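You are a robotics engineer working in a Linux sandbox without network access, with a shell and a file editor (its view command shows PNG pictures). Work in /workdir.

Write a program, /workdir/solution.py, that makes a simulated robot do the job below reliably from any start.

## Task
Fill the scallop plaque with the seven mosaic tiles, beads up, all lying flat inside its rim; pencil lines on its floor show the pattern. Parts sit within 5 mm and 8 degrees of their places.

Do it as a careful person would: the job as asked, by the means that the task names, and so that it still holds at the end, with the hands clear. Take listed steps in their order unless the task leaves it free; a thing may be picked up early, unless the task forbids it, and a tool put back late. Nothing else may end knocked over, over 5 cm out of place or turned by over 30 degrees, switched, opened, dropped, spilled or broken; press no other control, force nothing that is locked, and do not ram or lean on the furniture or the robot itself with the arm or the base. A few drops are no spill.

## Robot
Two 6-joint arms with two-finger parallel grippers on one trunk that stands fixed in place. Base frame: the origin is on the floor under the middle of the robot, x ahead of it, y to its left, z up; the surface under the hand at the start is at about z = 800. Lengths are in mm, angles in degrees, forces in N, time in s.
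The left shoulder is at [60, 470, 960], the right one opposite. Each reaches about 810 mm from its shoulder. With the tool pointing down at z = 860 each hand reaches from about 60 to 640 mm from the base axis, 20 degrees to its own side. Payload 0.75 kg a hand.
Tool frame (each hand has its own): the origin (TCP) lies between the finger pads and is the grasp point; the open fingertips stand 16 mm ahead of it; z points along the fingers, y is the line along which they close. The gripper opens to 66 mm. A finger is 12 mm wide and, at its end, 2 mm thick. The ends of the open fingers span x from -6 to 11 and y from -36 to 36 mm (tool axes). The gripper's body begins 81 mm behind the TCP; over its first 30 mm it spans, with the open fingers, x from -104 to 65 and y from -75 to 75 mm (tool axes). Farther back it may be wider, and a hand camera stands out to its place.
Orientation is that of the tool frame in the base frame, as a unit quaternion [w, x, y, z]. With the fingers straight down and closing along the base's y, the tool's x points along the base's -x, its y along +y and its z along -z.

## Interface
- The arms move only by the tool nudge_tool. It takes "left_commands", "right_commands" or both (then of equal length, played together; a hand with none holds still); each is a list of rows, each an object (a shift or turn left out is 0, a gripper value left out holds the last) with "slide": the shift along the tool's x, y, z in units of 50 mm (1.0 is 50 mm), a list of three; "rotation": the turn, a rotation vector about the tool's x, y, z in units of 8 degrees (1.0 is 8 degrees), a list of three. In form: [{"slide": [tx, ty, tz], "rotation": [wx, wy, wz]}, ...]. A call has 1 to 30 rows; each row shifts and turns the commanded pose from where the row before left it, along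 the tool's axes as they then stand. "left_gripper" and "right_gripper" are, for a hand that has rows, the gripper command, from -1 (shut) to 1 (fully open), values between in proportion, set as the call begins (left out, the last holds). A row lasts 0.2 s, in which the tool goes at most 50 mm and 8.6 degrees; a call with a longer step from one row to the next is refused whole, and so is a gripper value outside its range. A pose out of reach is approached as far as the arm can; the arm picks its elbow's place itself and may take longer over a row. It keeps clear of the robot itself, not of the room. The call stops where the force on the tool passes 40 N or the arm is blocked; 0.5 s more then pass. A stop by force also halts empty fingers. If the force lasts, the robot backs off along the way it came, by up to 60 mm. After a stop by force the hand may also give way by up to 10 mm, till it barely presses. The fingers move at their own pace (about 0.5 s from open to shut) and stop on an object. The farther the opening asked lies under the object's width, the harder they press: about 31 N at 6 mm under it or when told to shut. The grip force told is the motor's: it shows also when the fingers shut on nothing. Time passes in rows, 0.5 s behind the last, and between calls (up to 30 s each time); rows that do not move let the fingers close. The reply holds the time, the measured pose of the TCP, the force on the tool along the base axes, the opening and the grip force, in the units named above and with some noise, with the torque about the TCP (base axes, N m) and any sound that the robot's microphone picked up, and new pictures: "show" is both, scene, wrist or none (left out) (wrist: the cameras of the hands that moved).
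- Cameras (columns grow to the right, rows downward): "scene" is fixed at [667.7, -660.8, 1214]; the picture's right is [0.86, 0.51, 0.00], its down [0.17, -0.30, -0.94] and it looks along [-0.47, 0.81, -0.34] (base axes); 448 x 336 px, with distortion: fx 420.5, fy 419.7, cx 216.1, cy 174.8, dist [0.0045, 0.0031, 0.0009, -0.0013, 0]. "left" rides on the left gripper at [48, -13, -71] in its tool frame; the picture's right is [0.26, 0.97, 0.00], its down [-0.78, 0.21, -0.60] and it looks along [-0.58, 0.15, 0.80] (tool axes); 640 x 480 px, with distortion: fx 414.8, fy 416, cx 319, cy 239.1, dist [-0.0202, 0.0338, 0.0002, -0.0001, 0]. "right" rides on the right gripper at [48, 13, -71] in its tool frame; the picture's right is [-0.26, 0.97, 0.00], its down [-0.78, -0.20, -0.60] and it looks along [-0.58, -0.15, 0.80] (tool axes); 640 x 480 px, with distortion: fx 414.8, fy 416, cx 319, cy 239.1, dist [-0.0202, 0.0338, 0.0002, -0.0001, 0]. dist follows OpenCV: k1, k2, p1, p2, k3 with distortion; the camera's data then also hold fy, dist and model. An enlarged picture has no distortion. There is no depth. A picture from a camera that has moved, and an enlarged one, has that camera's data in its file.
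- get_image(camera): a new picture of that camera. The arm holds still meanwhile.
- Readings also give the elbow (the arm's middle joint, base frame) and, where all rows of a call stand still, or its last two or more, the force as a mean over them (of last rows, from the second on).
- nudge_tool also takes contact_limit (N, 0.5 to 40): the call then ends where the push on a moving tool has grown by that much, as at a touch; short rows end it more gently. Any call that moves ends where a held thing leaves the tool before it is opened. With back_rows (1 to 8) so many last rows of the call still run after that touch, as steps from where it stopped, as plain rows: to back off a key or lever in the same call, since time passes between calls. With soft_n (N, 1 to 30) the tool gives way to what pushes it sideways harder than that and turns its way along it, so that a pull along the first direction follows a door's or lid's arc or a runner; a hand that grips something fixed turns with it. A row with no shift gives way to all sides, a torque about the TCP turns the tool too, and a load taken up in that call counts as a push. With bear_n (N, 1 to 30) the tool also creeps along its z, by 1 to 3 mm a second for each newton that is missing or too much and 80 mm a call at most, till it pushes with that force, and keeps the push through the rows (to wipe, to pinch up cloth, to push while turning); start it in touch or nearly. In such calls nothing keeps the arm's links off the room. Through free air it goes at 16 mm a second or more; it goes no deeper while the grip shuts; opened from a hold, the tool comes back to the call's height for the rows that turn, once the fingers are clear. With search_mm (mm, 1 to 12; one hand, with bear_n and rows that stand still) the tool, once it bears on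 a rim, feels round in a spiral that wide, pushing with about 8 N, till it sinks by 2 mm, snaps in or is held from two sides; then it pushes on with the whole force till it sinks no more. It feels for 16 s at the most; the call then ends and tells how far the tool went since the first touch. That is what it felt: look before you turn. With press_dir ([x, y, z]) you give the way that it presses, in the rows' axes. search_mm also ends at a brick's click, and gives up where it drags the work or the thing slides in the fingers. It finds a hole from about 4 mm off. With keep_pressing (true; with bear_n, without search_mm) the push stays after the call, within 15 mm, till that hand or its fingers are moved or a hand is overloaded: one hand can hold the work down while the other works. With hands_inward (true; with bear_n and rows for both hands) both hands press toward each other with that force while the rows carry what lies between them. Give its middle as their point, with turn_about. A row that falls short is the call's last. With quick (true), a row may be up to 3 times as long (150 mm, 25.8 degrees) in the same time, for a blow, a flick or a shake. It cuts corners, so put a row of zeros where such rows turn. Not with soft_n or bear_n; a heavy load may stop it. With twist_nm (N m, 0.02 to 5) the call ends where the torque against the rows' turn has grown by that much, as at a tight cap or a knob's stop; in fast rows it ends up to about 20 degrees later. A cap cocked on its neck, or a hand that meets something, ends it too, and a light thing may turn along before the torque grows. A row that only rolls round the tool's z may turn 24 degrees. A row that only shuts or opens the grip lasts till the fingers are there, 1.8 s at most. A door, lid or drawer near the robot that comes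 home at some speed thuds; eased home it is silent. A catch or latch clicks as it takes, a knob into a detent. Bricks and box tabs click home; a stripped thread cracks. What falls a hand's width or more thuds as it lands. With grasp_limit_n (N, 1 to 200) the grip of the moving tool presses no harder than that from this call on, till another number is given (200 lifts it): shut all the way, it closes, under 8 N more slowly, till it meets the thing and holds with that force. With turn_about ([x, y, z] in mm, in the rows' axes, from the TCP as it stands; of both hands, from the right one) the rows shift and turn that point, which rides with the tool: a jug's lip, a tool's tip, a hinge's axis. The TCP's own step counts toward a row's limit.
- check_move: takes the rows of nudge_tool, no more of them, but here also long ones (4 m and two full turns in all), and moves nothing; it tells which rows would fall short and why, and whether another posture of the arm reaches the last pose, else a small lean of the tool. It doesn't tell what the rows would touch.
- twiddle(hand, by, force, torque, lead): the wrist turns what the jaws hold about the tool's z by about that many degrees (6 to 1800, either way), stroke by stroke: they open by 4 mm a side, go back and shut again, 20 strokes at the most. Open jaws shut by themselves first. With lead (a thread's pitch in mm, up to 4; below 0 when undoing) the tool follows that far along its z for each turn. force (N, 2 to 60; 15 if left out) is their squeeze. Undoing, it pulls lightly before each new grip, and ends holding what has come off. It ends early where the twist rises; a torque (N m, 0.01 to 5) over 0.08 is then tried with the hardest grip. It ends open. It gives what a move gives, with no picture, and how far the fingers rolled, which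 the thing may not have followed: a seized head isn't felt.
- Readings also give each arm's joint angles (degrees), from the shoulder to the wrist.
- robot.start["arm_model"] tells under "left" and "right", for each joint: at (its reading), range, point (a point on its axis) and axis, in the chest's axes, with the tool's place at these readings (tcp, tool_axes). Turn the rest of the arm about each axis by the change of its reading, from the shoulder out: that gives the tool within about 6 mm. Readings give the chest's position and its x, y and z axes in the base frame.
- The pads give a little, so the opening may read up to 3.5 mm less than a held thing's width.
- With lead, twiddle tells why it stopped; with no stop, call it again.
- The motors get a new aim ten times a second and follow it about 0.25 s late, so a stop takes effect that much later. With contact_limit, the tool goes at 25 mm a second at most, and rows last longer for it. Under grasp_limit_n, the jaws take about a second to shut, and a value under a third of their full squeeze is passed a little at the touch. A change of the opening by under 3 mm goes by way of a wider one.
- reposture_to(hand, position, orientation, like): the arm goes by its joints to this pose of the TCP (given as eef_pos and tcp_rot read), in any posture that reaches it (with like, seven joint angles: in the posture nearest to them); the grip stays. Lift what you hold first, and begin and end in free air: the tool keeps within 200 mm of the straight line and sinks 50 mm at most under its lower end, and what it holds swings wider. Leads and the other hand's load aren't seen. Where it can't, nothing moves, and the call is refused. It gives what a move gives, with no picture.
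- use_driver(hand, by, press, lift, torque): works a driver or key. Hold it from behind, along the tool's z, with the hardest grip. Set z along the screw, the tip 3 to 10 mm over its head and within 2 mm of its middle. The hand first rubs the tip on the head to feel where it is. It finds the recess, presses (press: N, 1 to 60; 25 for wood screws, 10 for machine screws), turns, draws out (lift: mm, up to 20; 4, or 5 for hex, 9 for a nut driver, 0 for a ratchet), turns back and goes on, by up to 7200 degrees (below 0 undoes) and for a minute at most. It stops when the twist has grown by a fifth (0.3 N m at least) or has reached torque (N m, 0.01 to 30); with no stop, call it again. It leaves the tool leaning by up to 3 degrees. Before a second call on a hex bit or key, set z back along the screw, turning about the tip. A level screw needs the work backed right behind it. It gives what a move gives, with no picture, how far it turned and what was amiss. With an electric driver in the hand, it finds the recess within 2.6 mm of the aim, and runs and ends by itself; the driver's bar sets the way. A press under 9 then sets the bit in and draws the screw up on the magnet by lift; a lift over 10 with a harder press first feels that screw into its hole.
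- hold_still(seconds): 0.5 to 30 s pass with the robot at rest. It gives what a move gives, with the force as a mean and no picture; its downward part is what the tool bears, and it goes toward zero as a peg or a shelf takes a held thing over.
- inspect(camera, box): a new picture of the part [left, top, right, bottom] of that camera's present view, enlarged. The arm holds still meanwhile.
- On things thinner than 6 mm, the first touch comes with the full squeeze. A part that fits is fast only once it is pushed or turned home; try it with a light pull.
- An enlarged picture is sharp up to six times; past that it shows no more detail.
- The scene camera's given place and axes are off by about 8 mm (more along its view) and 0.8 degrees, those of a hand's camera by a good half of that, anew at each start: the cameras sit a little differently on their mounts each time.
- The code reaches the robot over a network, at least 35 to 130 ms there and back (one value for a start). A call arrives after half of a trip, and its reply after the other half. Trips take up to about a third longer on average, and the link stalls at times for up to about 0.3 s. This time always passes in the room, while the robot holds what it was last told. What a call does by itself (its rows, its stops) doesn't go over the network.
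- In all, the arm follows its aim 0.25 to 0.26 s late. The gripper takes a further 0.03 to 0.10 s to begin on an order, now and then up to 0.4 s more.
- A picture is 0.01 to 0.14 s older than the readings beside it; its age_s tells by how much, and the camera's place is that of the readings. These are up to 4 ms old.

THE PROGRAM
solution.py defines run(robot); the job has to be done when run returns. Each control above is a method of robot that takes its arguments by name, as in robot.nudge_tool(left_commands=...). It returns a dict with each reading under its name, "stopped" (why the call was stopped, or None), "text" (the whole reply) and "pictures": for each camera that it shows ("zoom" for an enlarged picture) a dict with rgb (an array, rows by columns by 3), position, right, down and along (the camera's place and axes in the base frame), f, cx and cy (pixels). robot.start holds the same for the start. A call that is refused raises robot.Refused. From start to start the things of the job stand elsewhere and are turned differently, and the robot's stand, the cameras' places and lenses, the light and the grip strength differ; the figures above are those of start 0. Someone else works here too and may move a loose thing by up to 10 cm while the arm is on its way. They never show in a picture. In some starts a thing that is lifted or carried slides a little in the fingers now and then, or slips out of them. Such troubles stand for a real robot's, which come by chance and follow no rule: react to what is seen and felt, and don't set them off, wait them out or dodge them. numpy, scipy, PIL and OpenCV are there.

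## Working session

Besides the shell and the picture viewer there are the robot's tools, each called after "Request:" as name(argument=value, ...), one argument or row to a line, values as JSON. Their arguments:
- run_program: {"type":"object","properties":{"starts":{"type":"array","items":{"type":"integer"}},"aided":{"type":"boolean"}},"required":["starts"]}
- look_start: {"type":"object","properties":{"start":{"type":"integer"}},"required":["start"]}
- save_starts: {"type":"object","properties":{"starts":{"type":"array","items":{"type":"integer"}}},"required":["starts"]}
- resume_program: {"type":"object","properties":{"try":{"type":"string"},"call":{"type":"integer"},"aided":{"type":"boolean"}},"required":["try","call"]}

Start 0 reads:
t: 0.0
left_eef_pos: [350.1, 313.5, 1073.9]
left_tcp_rot: [-0.004, 0.001, 1.0, 0.003]
left_contact_force: [-0.1, 0.0, -0.8]
left_wrist_torque: [-0.03, -0.02, 0.01]
left_finger_gap: 66.1
left_grasp_force: 0.1
left_joint angles: [28.4, -5.2, 0.0, 93.4, -0.1, 92.5, 28.3]
left_elbow: [88.1, 455.0, 1263.9]
right_eef_pos: [289.6, 5.0, 1012.8]
right_tcp_rot: [-0.003, -0.001, 1.0, -0.007]
right_contact_force: [0.8, 1.5, 0.4]
right_wrist_torque: [-0.04, 0.01, -0.02]
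right_finger_gap: 66.1
right_grasp_force: 0.1
right_joint angles: [64.2, 39.4, 0.0, 39.4, 0.1, 102.2, 64.0]
right_elbow: [163.1, -257.0, 1153.9]
chest position: [-0.1, -0.1, 960.0]
chest axes: [[1.0, -0.0002, 0.0], [0.0002, 1.0, 0.0], [0.0, 0.0, 1.0]]
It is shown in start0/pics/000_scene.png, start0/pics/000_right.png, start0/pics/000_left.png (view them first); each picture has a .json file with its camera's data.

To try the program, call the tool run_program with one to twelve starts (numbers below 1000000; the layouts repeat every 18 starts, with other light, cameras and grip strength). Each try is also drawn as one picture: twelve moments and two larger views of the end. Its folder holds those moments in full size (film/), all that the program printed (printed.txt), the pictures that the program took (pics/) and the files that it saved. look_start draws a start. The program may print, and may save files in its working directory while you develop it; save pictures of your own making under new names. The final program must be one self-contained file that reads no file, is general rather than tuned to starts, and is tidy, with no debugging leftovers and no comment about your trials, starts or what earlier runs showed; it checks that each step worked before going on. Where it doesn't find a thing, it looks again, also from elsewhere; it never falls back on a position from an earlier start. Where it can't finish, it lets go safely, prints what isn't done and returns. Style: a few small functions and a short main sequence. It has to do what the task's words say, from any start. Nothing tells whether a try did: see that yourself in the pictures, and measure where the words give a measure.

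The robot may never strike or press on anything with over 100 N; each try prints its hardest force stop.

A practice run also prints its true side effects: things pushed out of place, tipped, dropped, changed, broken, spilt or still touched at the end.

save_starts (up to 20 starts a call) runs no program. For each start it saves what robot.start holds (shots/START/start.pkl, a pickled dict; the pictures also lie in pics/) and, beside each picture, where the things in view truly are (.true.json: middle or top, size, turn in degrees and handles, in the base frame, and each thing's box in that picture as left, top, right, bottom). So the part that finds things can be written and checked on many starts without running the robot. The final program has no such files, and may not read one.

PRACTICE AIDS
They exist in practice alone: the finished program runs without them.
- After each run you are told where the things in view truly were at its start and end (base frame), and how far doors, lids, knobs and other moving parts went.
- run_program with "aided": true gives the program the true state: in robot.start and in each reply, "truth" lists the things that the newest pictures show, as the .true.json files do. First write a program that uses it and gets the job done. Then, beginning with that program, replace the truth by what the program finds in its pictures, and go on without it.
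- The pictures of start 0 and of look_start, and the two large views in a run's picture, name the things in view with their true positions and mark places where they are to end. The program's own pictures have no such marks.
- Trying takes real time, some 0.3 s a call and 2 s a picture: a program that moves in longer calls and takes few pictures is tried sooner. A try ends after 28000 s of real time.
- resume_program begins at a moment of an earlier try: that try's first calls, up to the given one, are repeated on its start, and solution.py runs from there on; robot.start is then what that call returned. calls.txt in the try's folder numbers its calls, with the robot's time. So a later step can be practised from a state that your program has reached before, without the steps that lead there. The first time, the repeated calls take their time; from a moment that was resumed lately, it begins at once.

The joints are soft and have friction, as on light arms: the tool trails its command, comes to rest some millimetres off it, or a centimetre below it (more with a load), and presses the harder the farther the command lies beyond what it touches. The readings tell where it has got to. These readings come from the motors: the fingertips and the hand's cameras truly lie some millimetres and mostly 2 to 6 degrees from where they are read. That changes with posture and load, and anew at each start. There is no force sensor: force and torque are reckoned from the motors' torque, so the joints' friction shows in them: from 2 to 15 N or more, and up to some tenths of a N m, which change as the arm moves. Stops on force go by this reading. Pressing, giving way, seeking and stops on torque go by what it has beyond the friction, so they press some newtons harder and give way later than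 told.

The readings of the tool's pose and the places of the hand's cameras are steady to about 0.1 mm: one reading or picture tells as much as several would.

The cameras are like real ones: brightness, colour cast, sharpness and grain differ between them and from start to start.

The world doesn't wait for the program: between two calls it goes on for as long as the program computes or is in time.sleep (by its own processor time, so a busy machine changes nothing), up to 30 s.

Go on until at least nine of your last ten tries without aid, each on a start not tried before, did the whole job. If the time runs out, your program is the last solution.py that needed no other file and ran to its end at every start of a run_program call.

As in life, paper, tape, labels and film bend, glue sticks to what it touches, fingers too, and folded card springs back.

```bash
cd /workdir; ls -laR . | head -50; nproc; free -g; python3 -c "import numpy, scipy, cv2, PIL; print(numpy.__version__, scipy.__version__, cv2.__version__, PIL.__version__)"; for f in start0/pics/*.json; do echo $f; cat $f; echo; done
```

```text
.:
total 16
drwxr-xr-x  4 agent agent 4096 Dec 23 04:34 .
drwxr-xr-x 22 root  root  4096 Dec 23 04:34 ..
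drwxr-xr-x  2 agent agent 4096 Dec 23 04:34 pics
drwxr-xr-x  3 agent agent 4096 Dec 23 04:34 start0

./pics:
total 8
drwxr-xr-x 2 agent agent 4096 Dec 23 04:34 .
drwxr-xr-x 4 agent agent 4096 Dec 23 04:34 ..

./start0:
total 12
drwxr-xr-x 3 agent agent 4096 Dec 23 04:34 .
drwxr-xr-x 4 agent agent 4096 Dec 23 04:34 ..
drwxr-xr-x 2 agent agent 4096 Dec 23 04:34 pics

./start0/pics:
total 988
drwxr-xr-x 2 agent agent   4096 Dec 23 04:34 .
drwxr-xr-x 3 agent agent   4096 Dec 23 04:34 ..
-rw-r--r-- 1 agent agent    275 Jan  1  1970 000_left.json
-rw-r--r-- 1 agent agent 361694 Jan  1  1970 000_left.png
-rw-r--r-- 1 agent agent    273 Jan  1  1970 000_right.json
-rw-r--r-- 1 agent agent 390401 Jan  1  1970 000_right.png
-rw-r--r-- 1 agent agent    272 Jan  1  1970 000_scene.json
-rw-r--r-- 1 agent agent 231463 Jan  1  1970 000_scene.png
2
               total        used        free      shared  buff/cache   available
Mem:               3           0           3           0           0           3
Swap:              0           0           0
2.3.5 1.16.1 4.12.0 12.3.0
start0/pics/000_left.json
{"position": [302.6, 300.4, 1145.6], "right": [-0.2544, 0.9671, 0.0091], "down": [0.7807, 0.1997, 0.5921], "along": [0.5708, 0.1577, -0.8058], "f": 414.8, "cx": 319.0, "cy": 239.1, "fy": 416.0, "dist": [-0.0202, 0.0338, 0.0002, -0.0001, 0], "model": "radial", "age_s": 0.131}
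start0/pics/000_right.json
{"position": [241.6, 18.7, 1083.8], "right": [0.2535, 0.9672, -0.0157], "down": [0.7802, -0.195, 0.5944], "along": [0.5718, -0.1629, -0.804], "f": 414.8, "cx": 319.0, "cy": 239.1, "fy": 416.0, "dist": [-0.0202, 0.0338, 0.0002, -0.0001, 0], "model": "radial", "age_s": 0.13}
start0/pics/000_scene.json
{"position": [667.7, -660.8, 1214.0], "right": [0.8631, 0.505, 0.0], "down": [0.1732, -0.296, -0.9394], "along": [-0.4744, 0.8108, -0.3429], "f": 420.5, "cx": 216.1, "cy": 174.8, "fy": 419.7, "dist": [0.0045, 0.0031, 0.0009, -0.0013, 0], "model": "radial", "age_s": 0.117}
```

View /workdir/start0/pics/000_scene.png

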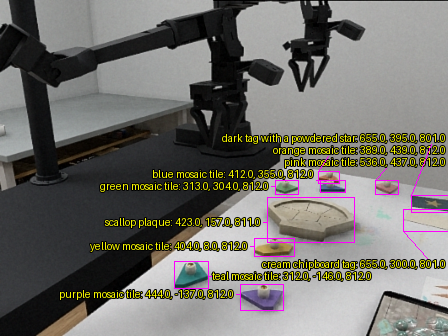

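View /workdir/start0/pics/000_right.png

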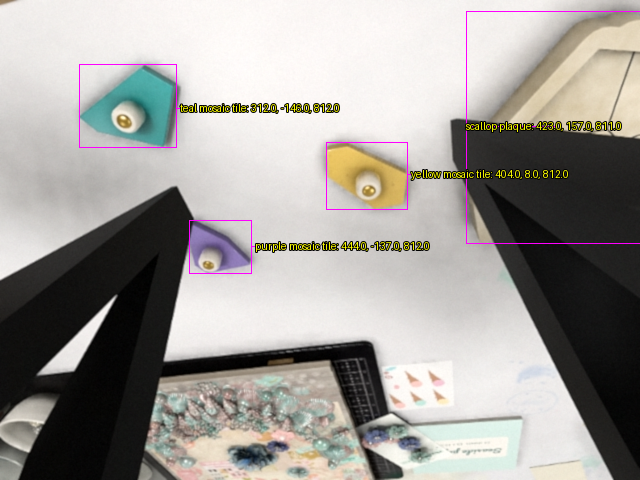

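View /workdir/start0/pics/000_left.png

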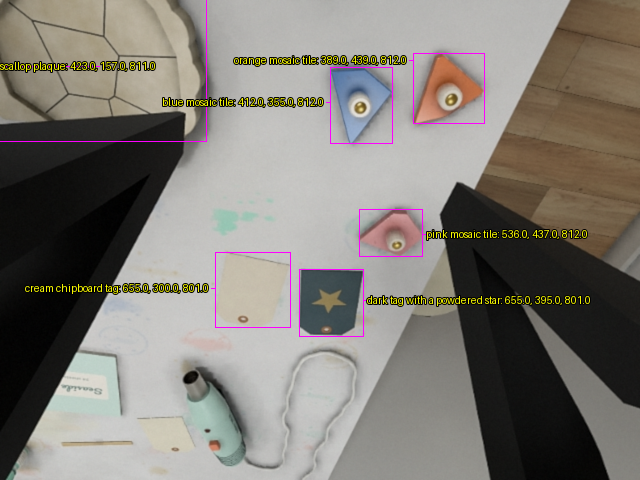

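Request:
save_starts(
  starts=[0,1,2,3,4,5,6,7,8,9,10,11,12,13,14,15,16,17],
)

```text
shots/0: start.pkl, pics/000_scene.true.json, pics/000_right.true.json, pics/000_left.true.json
shots/1: start.pkl, pics/000_scene.true.json, pics/000_right.true.json, pics/000_left.true.json
shots/2: start.pkl, pics/000_scene.true.json, pics/000_right.true.json, pics/000_left.true.json
shots/3: start.pkl, pics/000_scene.true.json, pics/000_right.true.json, pics/000_left.true.json
shots/4: start.pkl, pics/000_scene.true.json, pics/000_right.true.json, pics/000_left.true.json
shots/5: start.pkl, pics/000_scene.true.json, pics/000_right.true.json, pics/000_left.true.json
shots/6: start.pkl, pics/000_scene.true.json, pics/000_right.true.json, pics/000_left.true.json
shots/7: start.pkl, pics/000_scene.true.json, pics/000_right.true.json, pics/000_left.true.json
shots/8: start.pkl, pics/000_scene.true.json, pics/000_right.true.json, pics/000_left.true.json
shots/9: start.pkl, pics/000_scene.true.json, pics/000_right.true.json, pics/000_left.true.json
shots/10: start.pkl, pics/000_scene.true.json, pics/000_right.true.json, pics/000_left.true.json
shots/11: start.pkl, pics/000_scene.true.json, pics/000_right.true.json, pics/000_left.true.json
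shots/12: start.pkl, pics/000_scene.true.json, pics/000_right.true.json, pics/000_left.true.json
shots/13: start.pkl, pics/000_scene.true.json, pics/000_right.true.json, pics/000_left.true.json
shots/14: start.pkl, pics/000_scene.true.json, pics/000_right.true.json, pics/000_left.true.json
shots/15: start.pkl, pics/000_scene.true.json, pics/000_right.true.json, pics/000_left.true.json
shots/16: start.pkl, pics/000_scene.true.json, pics/000_right.true.json, pics/000_left.true.json
shots/17: start.pkl, pics/000_scene.true.json, pics/000_right.true.json, pics/000_left.true.json
```

Request:
look_start(
  start=1,
)

```text
t: 0.0
left_eef_pos: [408.4, 432.9, 1089.4]
left_tcp_rot: [-0.006, 0.0, 1.0, 0.002]
left_contact_force: [-0.9, 0.5, -1.3]
left_wrist_torque: [-0.04, -0.02, 0.01]
left_finger_gap: 66.0
left_grasp_force: 0.0
left_joint angles: [6.1, -1.1, 0.0, 85.7, -0.1, 96.1, 6.0]
left_elbow: [114.0, 463.8, 1261.1]
right_eef_pos: [353.7, -12.8, 1013.2]
right_tcp_rot: [-0.004, -0.001, 1.0, -0.006]
right_contact_force: [0.0, -0.4, 0.0]
right_wrist_torque: [-0.02, 0.06, 0.0]
right_finger_gap: 66.0
right_grasp_force: 0.1
right_joint angles: [57.3, 47.7, 0.0, 23.8, 0.0, 109.4, 57.1]
right_elbow: [202.0, -250.0, 1117.9]
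chest position: [0.1, -0.3, 959.9]
chest axes: [[1.0, 0.0, 0.0], [0.0, 1.0, 0.0], [0.0, 0.0, 1.0]]
pictures: runs/002_start1/pics/000_scene.png, runs/002_start1/pics/000_right.png, runs/002_start1/pics/000_left.png
```

```bash
cd /workdir; ls -R shots/0; cat shots/0/pics/000_scene.true.json; echo; cat shots/0/pics/000_right.true.json; python3 -c "
import pickle
d=pickle.load(open('shots/0/start.pkl','rb'))
for k,v in d.items():
    if k=='pictures':
        for c,p in v.items(): print(c,{kk:(vv if kk!='rgb' else vv.shape) for kk,vv in p.items()})
    else: print(k,repr(v))
"
```

```text
shots/0:
pics
start.pkl

shots/0/pics:
000_left.json
000_left.png
000_left.true.json
000_right.json
000_right.png
000_right.true.json
000_scene.json
000_scene.png
000_scene.true.json
{"time_s": 0.0, "things": [{"name": "scallop plaque", "centre": [423.0, 157.0, 811.0], "size": [192.0, 157.0, 23.0], "yaw": 7.0, "tilt": 0, "foot_top_z": [800.0, 823.0], "box": [267, 197, 354, 242]}, {"name": "yellow mosaic tile", "centre": [404.0, 8.0, 812.0], "size": [77.0, 40.0, 24.0], "yaw": 39.0, "tilt": 0, "foot_top_z": [800.0, 824.0], "box": [254, 238, 294, 256]}, {"name": "teal mosaic tile", "centre": [312.0, -146.0, 812.0], "size": [56.0, 70.0, 24.0], "yaw": -21.0, "tilt": 0, "foot_top_z": [800.0, 824.0], "box": [174, 261, 208, 288]}, {"name": "pink mosaic tile", "centre": [536.0, 437.0, 812.0], "size": [51.0, 54.0, 24.0], "yaw": 65.0, "tilt": 0, "foot_top_z": [800.0, 824.0], "box": [375, 180, 398, 194]}, {"name": "blue mosaic tile", "centre": [412.0, 355.0, 812.0], "size": [58.0, 51.0, 24.0], "yaw": -22.0, "tilt": 0, "foot_top_z": [800.0, 824.0], "box": [320, 180, 345, 192]}, {"name": "purple mosaic tile", "centre": [444.0, -137.0, 812.0], "size": [59.0, 51.0, 24.0], "yaw": -1.0, "tilt": 0, "foot_top_z":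 [800.0, 824.0], "box": [240, 284, 283, 310]}, {"name": "green mosaic tile", "centre": [313.0, 304.0, 812.0], "size": [53.0, 52.0, 24.0], "yaw": 2.0, "tilt": 0, "foot_top_z": [800.0, 824.0], "box": [275, 180, 298, 194]}, {"name": "orange mosaic tile", "centre": [389.0, 439.0, 812.0], "size": [58.0, 48.0, 24.0], "yaw": 1.0, "tilt": 0, "foot_top_z": [800.0, 824.0], "box": [318, 171, 339, 183]}, {"name": "cream chipboard tag", "centre": [655.0, 300.0, 801.0], "size": [70.0, 110.0, 1.0], "yaw": -94.0, "tilt": 0, "foot_top_z": [800.0, 801.0], "box": [403, 209, 452, 231]}, {"name": "dark tag with a powdered star", "centre": [655.0, 395.0, 801.0], "size": [70.0, 110.0, 1.0], "yaw": -81.0, "tilt": 0, "foot_top_z": [800.0, 801.0], "box": [411, 195, 452, 212]}]}
{"time_s": 0.0, "things": [{"name": "scallop plaque", "centre": [423.0, 157.0, 811.0], "size": [192.0, 157.0, 23.0], "yaw": 7.0, "tilt": 0, "foot_top_z": [800.0, 823.0], "box": [466, 11, 646, 243]}, {"name": "yellow mosaic tile", "centre": [404.0, 8.0, 812.0], "size": [77.0, 40.0, 24.0], "yaw": 39.0, "tilt": 0, "foot_top_z": [800.0, 824.0], "box": [326, 142, 407, 209]}, {"name": "teal mosaic tile", "centre": [312.0, -146.0, 812.0], "size": [56.0, 70.0, 24.0], "yaw": -21.0, "tilt": 0, "foot_top_z": [800.0, 824.0], "box": [79, 64, 176, 147]}, {"name": "pink mosaic tile", "centre": [536.0, 437.0, 812.0], "size": [51.0, 54.0, 24.0], "yaw": 65.0, "tilt": 0, "foot_top_z": [800.0, 824.0]}, {"name": "blue mosaic tile", "centre": [412.0, 355.0, 812.0], "size": [58.0, 51.0, 24.0], "yaw": -22.0, "tilt": 0, "foot_top_z": [800.0, 824.0]}, {"name": "purple mosaic tile", "centre": [444.0, -137.0, 812.0], "size": [59.0, 51.0, 24.0], "yaw": -1.0, "tilt": 0, "foot_top_z": [800.0, 824.0], "box": [189, 220, 251, 273]}, {"name": "green mosaic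 tile", "centre": [313.0, 304.0, 812.0], "size": [53.0, 52.0, 24.0], "yaw": 2.0, "tilt": 0, "foot_top_z": [800.0, 824.0]}, {"name": "orange mosaic tile", "centre": [389.0, 439.0, 812.0], "size": [58.0, 48.0, 24.0], "yaw": 1.0, "tilt": 0, "foot_top_z": [800.0, 824.0]}, {"name": "cream chipboard tag", "centre": [655.0, 300.0, 801.0], "size": [70.0, 110.0, 1.0], "yaw": -94.0, "tilt": 0, "foot_top_z": [800.0, 801.0]}, {"name": "dark tag with a powdered star", "centre": [655.0, 395.0, 801.0], "size": [70.0, 110.0, 1.0], "yaw": -81.0, "tilt": 0, "foot_top_z": [800.0, 801.0]}]}stopped None
text 't: 0.0\nleft_eef_pos: [350.1, 313.5, 1073.9]\nleft_tcp_rot: [-0.004, 0.001, 1.0, 0.003]\nleft_contact_force: [-0.1, 0.0, -0.8]\nleft_wrist_torque: [-0.03, -0.02, 0.01]\nleft_finger_gap: 66.1\nleft_grasp_force: 0.1\nleft_joint angles: [28.4, -5.2, 0.0, 93.4, -0.1, 92.5, 28.3]\nleft_elbow: [88.1, 455.0, 1263.9]\nright_eef_pos: [289.6, 5.0, 1012.8]\nright_tcp_rot: [-0.003, -0.001, 1.0, -0.007]\nright_contact_force: [0.8, 1.5, 0.4]\nright_wrist_torque: [-0.04, 0.01, -0.02]\nright_finger_gap: 66.1\nright_grasp_force: 0.1\nright_joint angles: [64.2, 39.4, 0.0, 39.4, 0.1, 102.2, 64.0]\nright_elbow: [163.1, -257.0, 1153.9]\nchest position: [-0.1, -0.1, 960.0]\nchest axes: [[1.0, -0.0002, 0.0], [0.0002, 1.0, 0.0], [0.0, 0.0, 1.0]]'
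t 0.0
left_eef_pos [350.1, 313.5, 1073.9]
left_tcp_rot [-0.004, 0.001, 1.0, 0.003]
left_contact_force [-0.1, 0.0, -0.8]
left_wrist_torque [-0.03, -0.02, 0.01]
left_finger_gap 66.1
left_grasp_force 0.1
left_joint angles [28.4, -5.2, 0.0, 93.4, -0.1, 92.5, 28.3]
left_elbow [88.1, 455.0, 1263.9]
right_eef_pos [289.6, 5.0, 1012.8]
right_tcp_rot [-0.003, -0.001, 1.0, -0.007]
right_contact_force [0.8, 1.5, 0.4]
right_wrist_torque [-0.04, 0.01, -0.02]
right_finger_gap 66.1
right_grasp_force 0.1
right_joint angles [64.2, 39.4, 0.0, 39.4, 0.1, 102.2, 64.0]
right_elbow [163.1, -257.0, 1153.9]
chest position [-0.1, -0.1, 960.0]
chest axes [[1.0, -0.0002, 0.0], [0.0002, 1.0, 0.0], [0.0, 0.0, 1.0]]
scene {'position': array([ 667.7, -660.8, 1214. ]), 'right': array([0.8631, 0.505 , 0.    ]), 'down': array([ 0.1732, -0.296 , -0.9394]), 'along': array([-0.4744,  0.8108, -0.3429]), 'f': 420.5, 'cx': 216.1, 'cy': 174.8, 'fy': 419.7, 'dist': array([ 0.0045,  0.0031,  0.0009, -0.0013,  0.    ]), 'model': 'radial', 'age_s': 0.117, 'rgb': (336, 448, 3)}
right {'position': array([ 241.6,   18.7, 1083.8]), 'right': array([ 0.2535,  0.9672, -0.0157]), 'down': array([ 0.7802, -0.195 ,  0.5944]), 'along': array([ 0.5718, -0.1629, -0.804 ]), 'f': 414.8, 'cx': 319.0, 'cy': 239.1, 'fy': 416.0, 'dist': array([-0.0202,  0.0338,  0.0002, -0.0001,  0.    ]), 'model': 'radial', 'age_s': 0.13, 'rgb': (480, 640, 3)}
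left {'position': array([ 302.6,  300.4, 1145.6]), 'right': array([-0.2544,  0.9671,  0.0091]), 'down': array([0.7807, 0.1997, 0.5921]), 'along': array([ 0.5708,  0.1577, -0.8058]), 'f': 414.8, 'cx': 319.0, 'cy': 239.1, 'fy': 416.0, 'dist': array([-0.0202,  0.0338,  0.0002, -0.0001,  0.    ]), 'model': 'radial', 'age_s': 0.131, 'rgb': (480, 640, 3)}
arm_model {'left': {'at': [28.41, -5.24, 0.01, 93.44, -0.08, 92.47, 28.26], 'range': [[-175.0, 175.0], [-104.0, 70.0], [0.0, 0.0], [2.0, 178.0], [-175.0, 175.0], [-105.0, 126.0], [-175.0, 175.0]], 'point': [[60.0, 470.0, -48.0], [60.0, 470.0, 0.0], [60.0, 470.0, 0.0], [88.1, 454.8, 304.2], [263.9, 359.7, 310.4], [351.8, 312.2, 313.6], [350.8, 312.9, 208.8]], 'axis': [[0.0, 0.0, -1.0], [0.4757, 0.8796, 0.0], [0.0, 0.0, 0.0], [0.4757, 0.8796, 0.0], [-0.8792, 0.4755, -0.0313], [0.4757, 0.8796, 0.0015], [0.0097, -0.0069, 0.9999]], 'slides': [False, False, False, False, False, False, False], 'tcp': [350.0, 313.5, 113.8], 'tool_axes': [[-1.0, 0.0016, 0.0089], [0.0017, 1.0, 0.0069], [-0.0089, 0.0069, -0.9999]]}, 'right': {'at': [64.2, 39.4, 0.0, 39.36, 0.06, 102.21, 64.02], 'range': [[-175.0, 175.0], [-104.0, 70.0], [0.0, 0.0], [2.0, 178.0], [-175.0, 175.0], [-105.0, 126.0], [-175.0, 175.0]], 'point': [[60.0, -470.0, -48.1], [60.0, -470.0, 0.0], [60.0, -470.0, 0.0], [162.9, -257.1, 194.0], [248.3, -80.5, 233.0], [291.0, 7.8, 252.5], [290.1, 6.2, 147.8]], 'axis': [[0.0, 0.0, 1.0], [-0.9003, 0.4352, 0.0], [0.0, 0.0, 0.0], [-0.9003, 0.4352, 0.0], [0.4269, 0.883, 0.195], [-0.9004, 0.435, 0.001], [-0.0082, -0.0148, -0.9999]], 'slides': [False, False, False, False, False, False, False], 'tcp': [289.4, 4.8, 52.8], 'tool_axes': [[-1.0, -0.0024, 0.0075], [-0.0025, 0.9999, -0.0148], [-0.0074, -0.0148, -0.9999]]}}
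```

```bash
cd /workdir; mkdir -p dev; cat > dev/mont.py <<'E'
import sys,pickle,numpy as np,cv2
def m(starts,out):
    rows=[]
    for s in starts:
        d=pickle.load(open(f'shots/{s}/start.pkl','rb'))['pictures']
        r=[cv2.resize(d[c]['rgb'],(560,420)) for c in('scene','right','left')]
        r=np.hstack(r); cv2.putText(r,str(s),(5,25),0,1,(255,0,0),2)
        rows.append(r)
    cv2.imwrite(out,np.vstack(rows)[...,::-1])
for i in range(6): m(range(3*i,3*i+3),f'dev/m{i}.png')
E
python3 dev/mont.py
```

```text
(no output)
```

View /workdir/dev/m0.png

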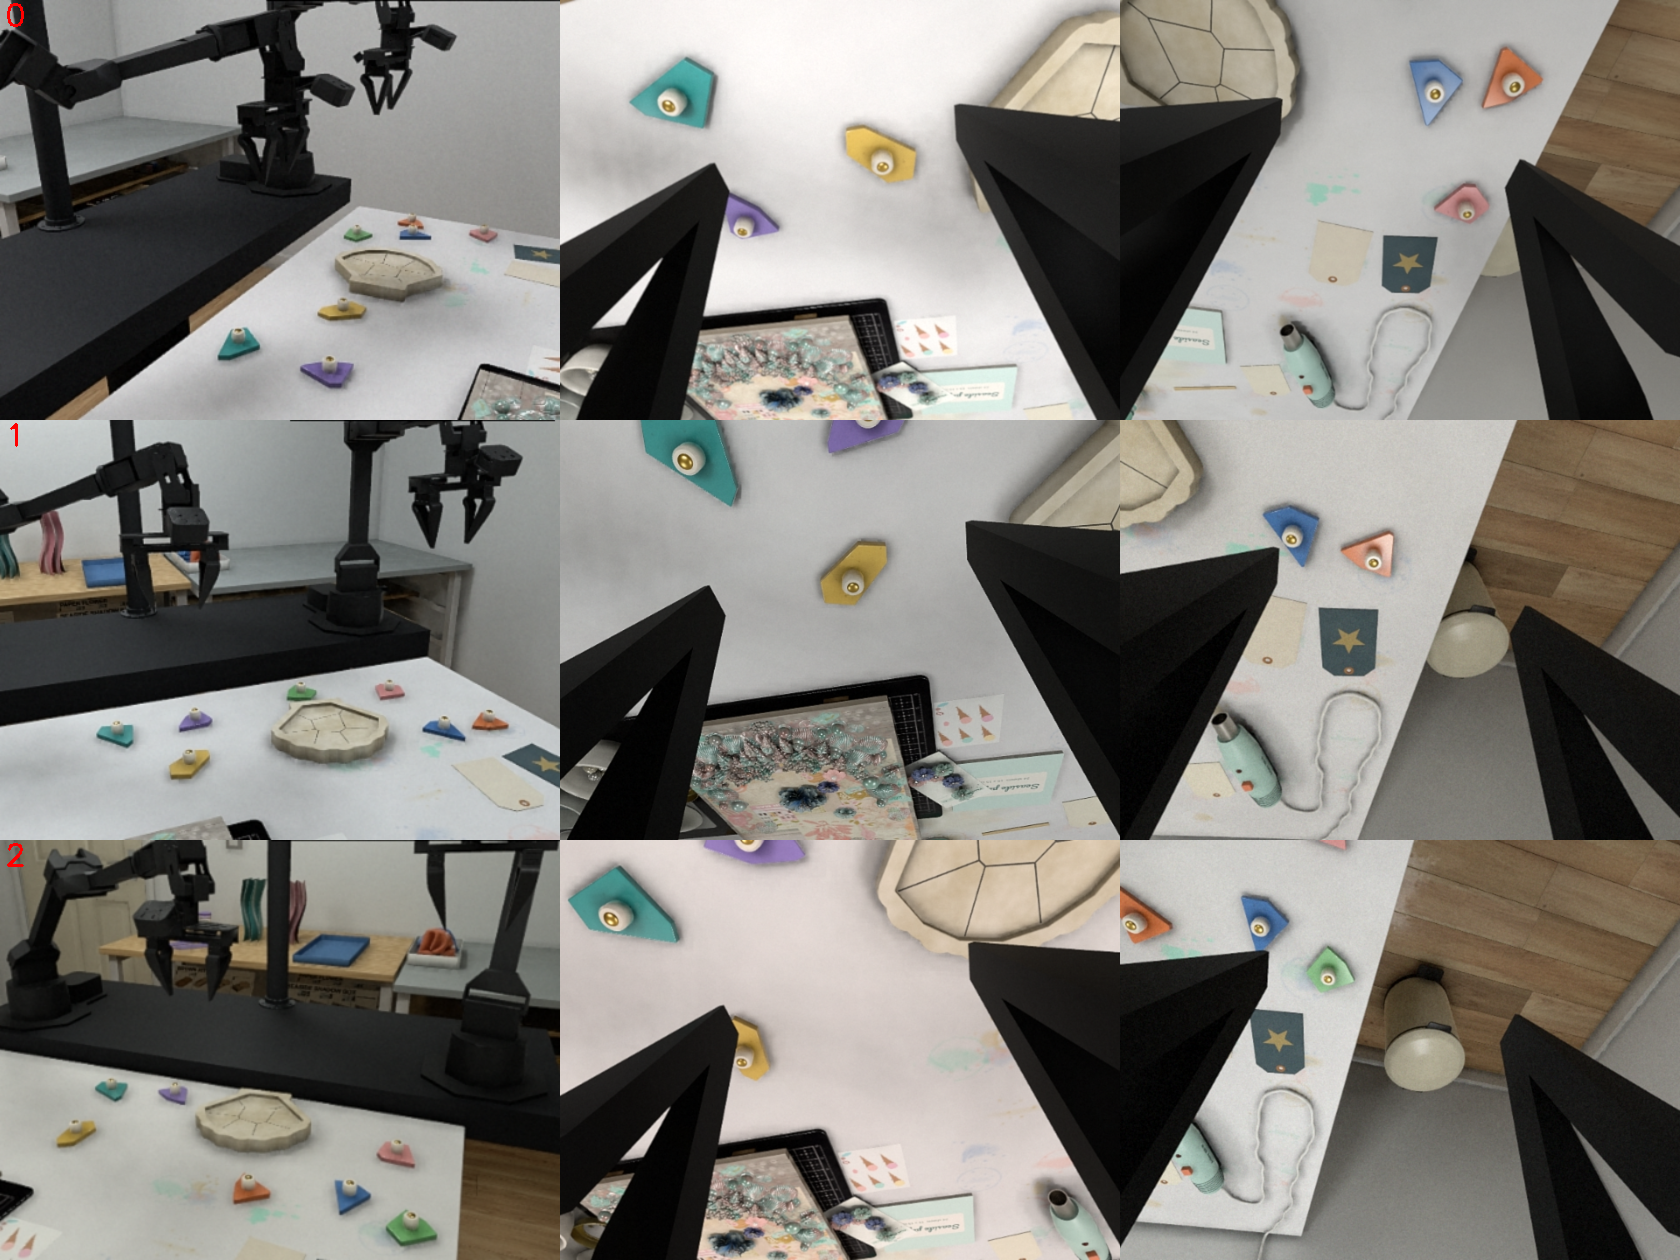

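View /workdir/dev/m1.png

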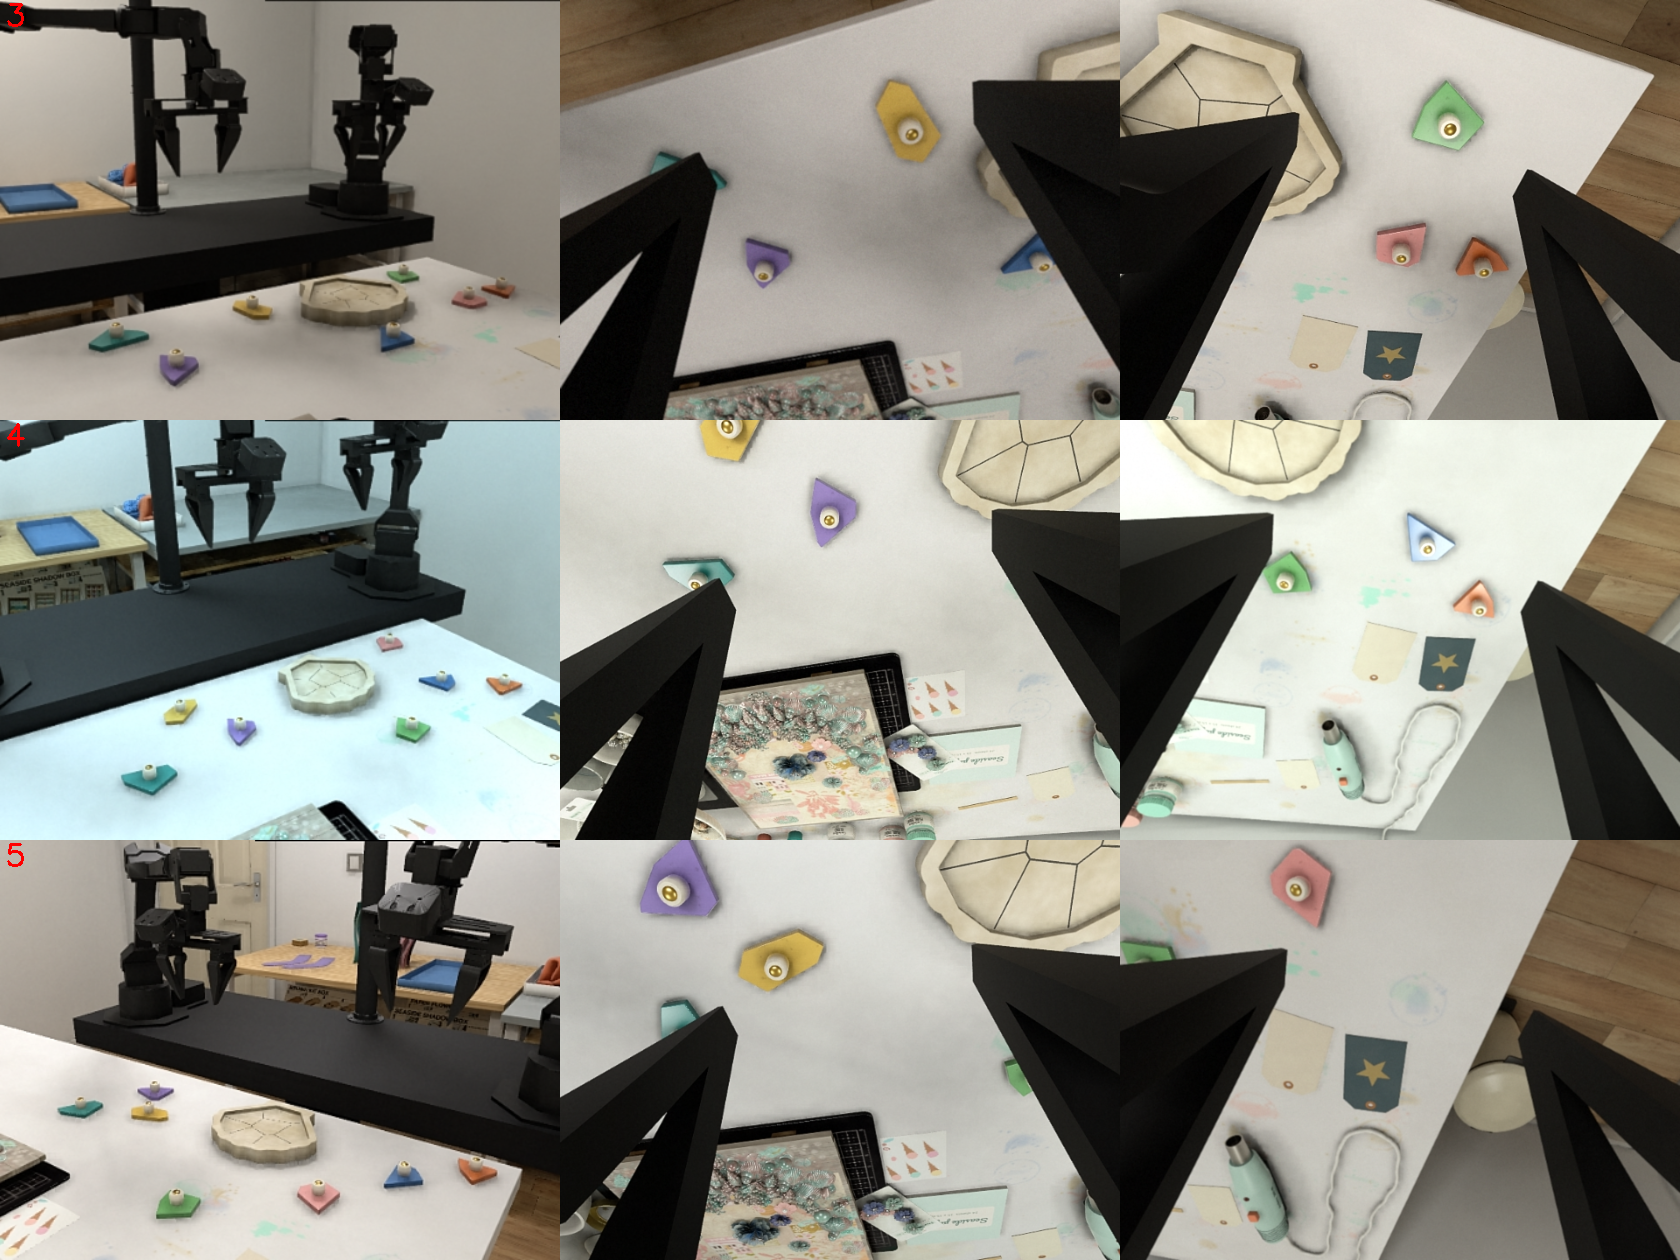

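```bash
cd /workdir; python3 -c "
import json,pickle
for s in range(18):
    t={}
    for c in ('scene','left','right'):
        for x in json.load(open(f'shots/{s}/pics/000_{c}.true.json'))['things']: t[x['name']]=x
    d=pickle.load(open(f'shots/{s}/start.pkl','rb'))
    print(s,'L',d['left_eef_pos'],'R',d['right_eef_pos'], 'cam',d['pictures']['scene']['position'])
    print('   ',' | '.join('%s %d,%d,%d %dx%d y%d'%(n.split()[0],*x['centre'],*x['size'][:2],x['yaw']) for n,x in t.items() if 'tag' not in n), [ (n[:5],x['centre'][:2]) for n,x in t.items() if 'tag' in n])
"
```

```text
0 L [350.1, 313.5, 1073.9] R [289.6, 5.0, 1012.8] cam [ 667.7 -660.8 1214. ]
    scallop 423,157,811 192x157 y7 | yellow 404,8,812 77x40 y39 | teal 312,-146,812 56x70 y-21 | pink 536,437,812 51x54 y65 | blue 412,355,812 58x51 y-22 | purple 444,-137,812 59x51 y-1 | green 313,304,812 53x52 y2 | orange 389,439,812 58x48 y1 [('cream', [655.0, 300.0]), ('dark ', [655.0, 395.0])]
1 L [408.4, 432.9, 1089.4] R [353.7, -12.8, 1013.2] cam [1099.3 -156.6 1218.5]Traceback (most recent call last):
  File "<string>", line 9, in <module>
    print('   ',' | '.join('%s %d,%d,%d %dx%d y%d'%(n.split()[0],*x['centre'],*x['size'][:2],x['yaw']) for n,x in t.items() if 'tag' not in n), [ (n[:5],x['centre'][:2]) for n,x in t.items() if 'tag' in n])
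                ~~~~~~~~~~^^^^^^^^^^^^^^^^^^^^^^^^^^^^^^^^^^^^^^^^^^^^^^^^^^^^^^^^^^^^^^^^^^^^^^^^^^^^^^^^^^^^^^^^^^^^^^^^^^^^^^^^^^^^^^^^^^^^
  File "<string>", line 9, in <genexpr>
    print('   ',' | '.join('%s %d,%d,%d %dx%d y%d'%(n.split()[0],*x['centre'],*x['size'][:2],x['yaw']) for n,x in t.items() if 'tag' not in n), [ (n[:5],x['centre'][:2]) for n,x in t.items() if 'tag' in n])
                                                                               ~^^^^^^^^
KeyError: 'size'
```

```bash
cd /workdir; python3 -c "
import json,pickle
for s in range(18):
    t={}
    for c in ('scene','left','right'):
        for x in json.load(open(f'shots/{s}/pics/000_{c}.true.json'))['things']: t[x['name']]=x
    d=pickle.load(open(f'shots/{s}/start.pkl','rb'))
    print(s,'L',d['left_eef_pos'],'R',d['right_eef_pos'], 'cam',d['pictures']['scene']['position'])
    print('   ',' | '.join('%s %d,%d %dx%d y%d'%(n.split()[0],*x['centre'][:2],*x['size'][:2],x['yaw']) for n,x in t.items() if 'tile' in n or 'plaque' in n), [ (n[:9],list(x.values())[1]) for n,x in t.items() if not('tile' in n or 'plaque' in n or 'tag' in n)])
"; cat shots/1/pics/000_scene.true.json
```

```text
0 L [350.1, 313.5, 1073.9] R [289.6, 5.0, 1012.8] cam [ 667.7 -660.8 1214. ]
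    scallop 423,157 192x157 y7 | yellow 404,8 77x40 y39 | teal 312,-146 56x70 y-21 | pink 536,437 51x54 y65 | blue 412,355 58x51 y-22 | purple 444,-137 59x51 y-1 | green 313,304 53x52 y2 | orange 389,439 58x48 y1 []
1 L [408.4, 432.9, 1089.4] R [353.7, -12.8, 1013.2] cam [1099.3 -156.6 1218.5]
    scallop 459,196 192x157 y-99 | yellow 467,-23 77x40 y-56 | teal 349,-114 56x70 y90 | pink 366,369 51x54 y76 | blue 521,362 58x51 y-10 | purple 345,5 59x51 y106 | green 314,218 53x52 y152 | orange 531,454 58x48 y-57 [('printed s', [712.0, 67.0, 801.0]), ('pale pink', [748.0, -115.0, 827.0])]
2 L [314.3, 415.7, 1145.0] R [289.6, 16.1, 1012.3] cam [1034.3  405.  1250.4]
    scallop 302,131 192x157 y-85 | yellow 425,-114 77x40 y172 | teal 285,-145 56x70 y116 | pink 315,357 51x54 y-175 | blue 437,304 58x51 y-32 | purple 263,-30 59x51 y-145 | green 479,395 53x52 y60 | orange 473,182 58x48 y-119 [('printed s', [662.0, -33.0, 801.0])]
3 L [370.8, 193.8, 1014.2] R [337.0, -109.2, 1013.8] cam [1078.4 -441.1 1109.2]
    scallop 473,83 192x157 y-91 | yellow 420,-61 77x40 y11 | teal 426,-262 56x70 y147 | pink 558,252 51x54 y-74 | blue 595,41 58x51 y-92 | purple 534,-234 59x51 y137 | green 415,255 53x52 y176 | orange 548,339 58x48 y114 []
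4 L [295.3, 196.0, 1116.8] R [280.1, -76.6, 1090.0] cam [ 963.  -415.5 1284.7]
    scallop 322,81 192x157 y-75 | yellow 266,-170 77x40 y-61 | teal 389,-270 56x70 y-50 | pink 255,290 51x54 y70 | blue 411,267 58x51 y-160 | purple 362,-119 59x51 y133 | green 501,114 53x52 y41 | orange 478,350 58x48 y90 []
5 L [430.9, 340.0, 1069.2] R [349.0, -57.9, 1013.0] cam [1031.8  531.7 1242.6]
    scallop 362,88 192x157 y-91 | yellow 414,-119 77x40 y-82 | teal 462,-237 56x70 y23 | pink 465,238 51x54 y162 | blue 359,307 58x51 y-47 | purple 340,-178 59x51 y89 | green 578,97 53x52 y-146 | orange 299,393 58x48 y-94 [('printed s', [712.0, -33.0, 801.0])]
6 L [365.3, 205.4, 1045.0] R [340.2, -97.5, 1014.3] cam [1041.8 -466.2 1110.4]
    scallop 483,41 192x157 y-161 | yellow 477,-103 77x40 y-3 | teal 513,-203 56x70 y149 | pink 415,317 51x54 y-62 | blue 548,211 58x51 y34 | purple 400,-246 59x51 y-119 | green 452,190 53x52 y3 | orange 631,266 58x48 y-99 []
7 L [399.0, 258.0, 1040.7] R [342.2, -90.3, 1044.6] cam [ 961.2 -328.2 1307.3]
    scallop 348,-4 192x157 y-18 | yellow 268,-172 77x40 y175 | teal 279,-247 56x70 y-72 | pink 250,318 51x54 y73 | blue 412,245 58x51 y-56 | purple 374,-216 59x51 y73 | green 310,176 53x52 y-86 | orange 465,362 58x48 y79 [('printed s', [662.0, -83.0, 801.0]), ('pale pink', [698.0, -265.0, 827.0])]
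8 L [277.9, 219.8, 1141.0] R [348.4, -60.3, 1013.1] cam [-331.   498.1 1306.1]
    scallop 348,66 192x157 y-93 | yellow 239,-91 77x40 y-18 | teal 399,-250 56x70 y90 | pink 295,350 51x54 y81 | blue 391,278 58x51 y159 | purple 264,-215 59x51 y-150 | green 282,243 53x52 y-14 | orange 501,154 58x48 y-85 [('printed s', [662.0, -83.0, 801.0]), ('pale pink', [698.0, -265.0, 827.0]), ('mint dais', [746.0, -122.0, 813.0]), ('periwinkl', [743.0, -150.0, 818.0])]
9 L [281.6, 215.8, 1124.4] R [354.1, -13.2, 1012.6] cam [ 755.2  764.3 1119.6]
    scallop 317,143 192x157 y-80 | yellow 409,-68 77x40 y124 | teal 351,-162 56x70 y101 | pink 243,331 51x54 y-121 | blue 472,119 58x51 y99 | purple 268,-18 59x51 y65 | green 352,392 53x52 y74 | orange 466,245 58x48 y9 [('printed s', [662.0, -33.0, 801.0]), ('pale pink', [698.0, -215.0, 827.0]), ('periwinkl', [743.0, -100.0, 818.0]), ('mint dais', [746.0, -72.0, 813.0])]
10 L [429.7, 334.0, 1063.8] R [348.6, -61.8, 1013.3] cam [ 709.9 -673.1 1105.1]
    scallop 417,123 192x157 y-99 | yellow 382,-215 77x40 y67 | teal 525,-152 56x70 y-39 | pink 405,369 51x54 y3 | blue 619,128 58x51 y22 | purple 407,-115 59x51 y-121 | green 568,218 53x52 y22 | orange 509,359 58x48 y-121 []
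11 L [326.8, 261.8, 1119.6] R [350.1, -51.5, 1014.2] cam [1015.1  715.9 1220.9]
    scallop 536,203 192x157 y-169 | yellow 568,58 77x40 y-4 | teal 547,-193 56x70 y-120 | pink 465,478 51x54 y140 | blue 535,362 58x51 y-169 | purple 435,-54 59x51 y-115 | green 428,353 53x52 y59 | orange 633,382 58x48 y159 []
12 L [362.1, 210.1, 1040.9] R [335.4, -111.5, 1014.9] cam [ 976.7 -587.6 1123.7]
    scallop 431,74 192x157 y-7 | yellow 460,-145 77x40 y176 | teal 543,-275 56x70 y175 | pink 427,356 51x54 y67 | blue 576,214 58x51 y-105 | purple 346,-132 59x51 y-66 | green 439,245 53x52 y25 | orange 544,295 58x48 y15 []
13 L [368.2, 199.0, 1015.3] R [335.8, -112.2, 1015.1] cam [ 735.3 -626.4 1229.5]
    scallop 395,26 192x157 y-78 | yellow 241,-15 77x40 y102 | teal 391,-260 56x70 y174 | pink 326,378 51x54 y-146 | blue 390,278 58x51 y156 | purple 398,-146 59x51 y-25 | green 291,229 53x52 y-163 | orange 497,216 58x48 y4 [('printed s', [662.0, -33.0, 801.0]), ('pale pink', [698.0, -215.0, 827.0])]
14 L [356.7, 394.1, 1041.6] R [290.4, 0.5, 1051.4] cam [1048.8 -126.8 1145.6]
    scallop 346,118 192x157 y-91 | yellow 305,-115 77x40 y168 | teal 437,-88 56x70 y63 | pink 245,287 51x54 y-38 | blue 496,170 58x51 y64 | purple 249,-34 59x51 y73 | green 379,417 53x52 y-75 | orange 378,300 58x48 y-98 []
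15 L [416.3, 417.7, 1047.0] R [289.7, -12.8, 1072.4] cam [1156.8    7.3 1276.3]
    scallop 434,171 192x157 y-20 | yellow 510,-82 77x40 y-56 | teal 370,-144 56x70 y149 | pink 369,447 51x54 y60 | blue 459,448 58x51 y-161 | purple 431,24 59x51 y-179 | green 393,360 53x52 y-93 | orange 506,365 58x48 y-91 []
16 L [350.0, 386.5, 1045.3] R [353.3, -20.5, 1012.2] cam [1035.9 -226.2 1307.4]
    scallop 309,118 192x157 y-85 | yellow 428,-43 77x40 y-30 | teal 257,-192 56x70 y-93 | pink 272,376 51x54 y-56 | blue 483,295 58x51 y24 | purple 325,-63 59x51 y-164 | green 289,286 53x52 y-44 | orange 383,353 58x48 y-80 [('printed s', [662.0, -33.0, 801.0]), ('pale pink', [698.0, -215.0, 827.0]), ('periwinkl', [743.0, -100.0, 818.0]), ('mint dais', [746.0, -72.0, 813.0])]
17 L [278.7, 219.1, 1142.2] R [288.6, -29.5, 1060.6] cam [ 705.   852.8 1128.5]
    scallop 399,188 192x157 y-89 | yellow 418,-9 77x40 y-65 | teal 473,-175 56x70 y50 | pink 285,398 51x54 y-147 | blue 475,366 58x51 y93 | purple 303,-35 59x51 y-117 | green 544,173 53x52 y84 | orange 409,439 58x48 y-179 []
{"time_s": 0.0, "things": [{"name": "scallop plaque", "centre": [459.0, 196.0, 811.0], "size": [192.0, 157.0, 23.0], "yaw": -99.0, "tilt": 0, "foot_top_z": [800.0, 823.0], "box": [217, 222, 311, 275]}, {"name": "yellow mosaic tile", "centre": [467.0, -23.0, 812.0], "size": [77.0, 40.0, 24.0], "yaw": -56.0, "tilt": 0, "foot_top_z": [800.0, 824.0], "box": [135, 263, 168, 288]}, {"name": "teal mosaic tile", "centre": [349.0, -114.0, 812.0], "size": [56.0, 70.0, 24.0], "yaw": 90.0, "tilt": 0, "foot_top_z": [800.0, 824.0], "box": [77, 241, 106, 262]}, {"name": "pink mosaic tile", "centre": [366.0, 369.0, 812.0], "size": [51.0, 54.0, 24.0], "yaw": 76.0, "tilt": 0, "foot_top_z": [800.0, 824.0], "box": [300, 208, 324, 224]}, {"name":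 "blue mosaic tile", "centre": [521.0, 362.0, 812.0], "size": [58.0, 51.0, 24.0], "yaw": -10.0, "tilt": 0, "foot_top_z": [800.0, 824.0], "box": [338, 237, 373, 257]}, {"name": "purple mosaic tile", "centre": [345.0, 5.0, 812.0], "size": [59.0, 51.0, 24.0], "yaw": 106.0, "tilt": 0, "foot_top_z": [800.0, 824.0], "box": [143, 230, 170, 250]}, {"name": "green mosaic tile", "centre": [314.0, 218.0, 812.0], "size": [53.0, 52.0, 24.0], "yaw": 152.0, "tilt": 0, "foot_top_z": [800.0, 824.0], "box": [230, 209, 253, 224]}, {"name": "orange mosaic tile", "centre": [531.0, 454.0, 812.0], "size": [58.0, 48.0, 24.0], "yaw": -57.0, "tilt": 0, "foot_top_z": [800.0, 824.0], "box": [377, 231, 407, 249]}, {"name": "dark tag with a powdered star", "centre": [655.0, 445.0, 801.0], "size": [70.0, 110.0, 1.0], "yaw": -81.0, "tilt": 0, "foot_top_z": [800.0, 801.0], "box": [401, 258, 452, 297]}, {"name": "cream chipboard tag", "centre": [655.0, 350.0, 801.0], "size": [70.0, 110.0, 1.0], "yaw": -94.0, "tilt": 0, "foot_top_z": [800.0, 801.0], "box": [361, 269, 435, 313]}, {"name": "printed sheet of ice creams", "centre": [712.0, 67.0, 801.0], "corners": [[763.0, 106.0, 800.0], [663.0, 109.0, 800.0], [661.0, 29.0, 800.0], [761.0, 26.0, 800.0]], "top_z": 801.0, "own_corners": [[663.0, 109.0, 800.0], [661.0, 29.0, 800.0], [761.0, 26.0, 800.0], [763.0, 106.0, 800.0]], "lies_open": 1.0, "box": [222, 330, 288, 350]}, {"name": "pale pink flower", "centre": [748.0, -115.0, 827.0], "size": [33.0, 33.0, 5.0], "yaw": -90.0, "tilt": 180, "foot_top_z": [825.0, 830.0]}]}
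```

View /workdir/runs/002_start1/pics/000_scene.png

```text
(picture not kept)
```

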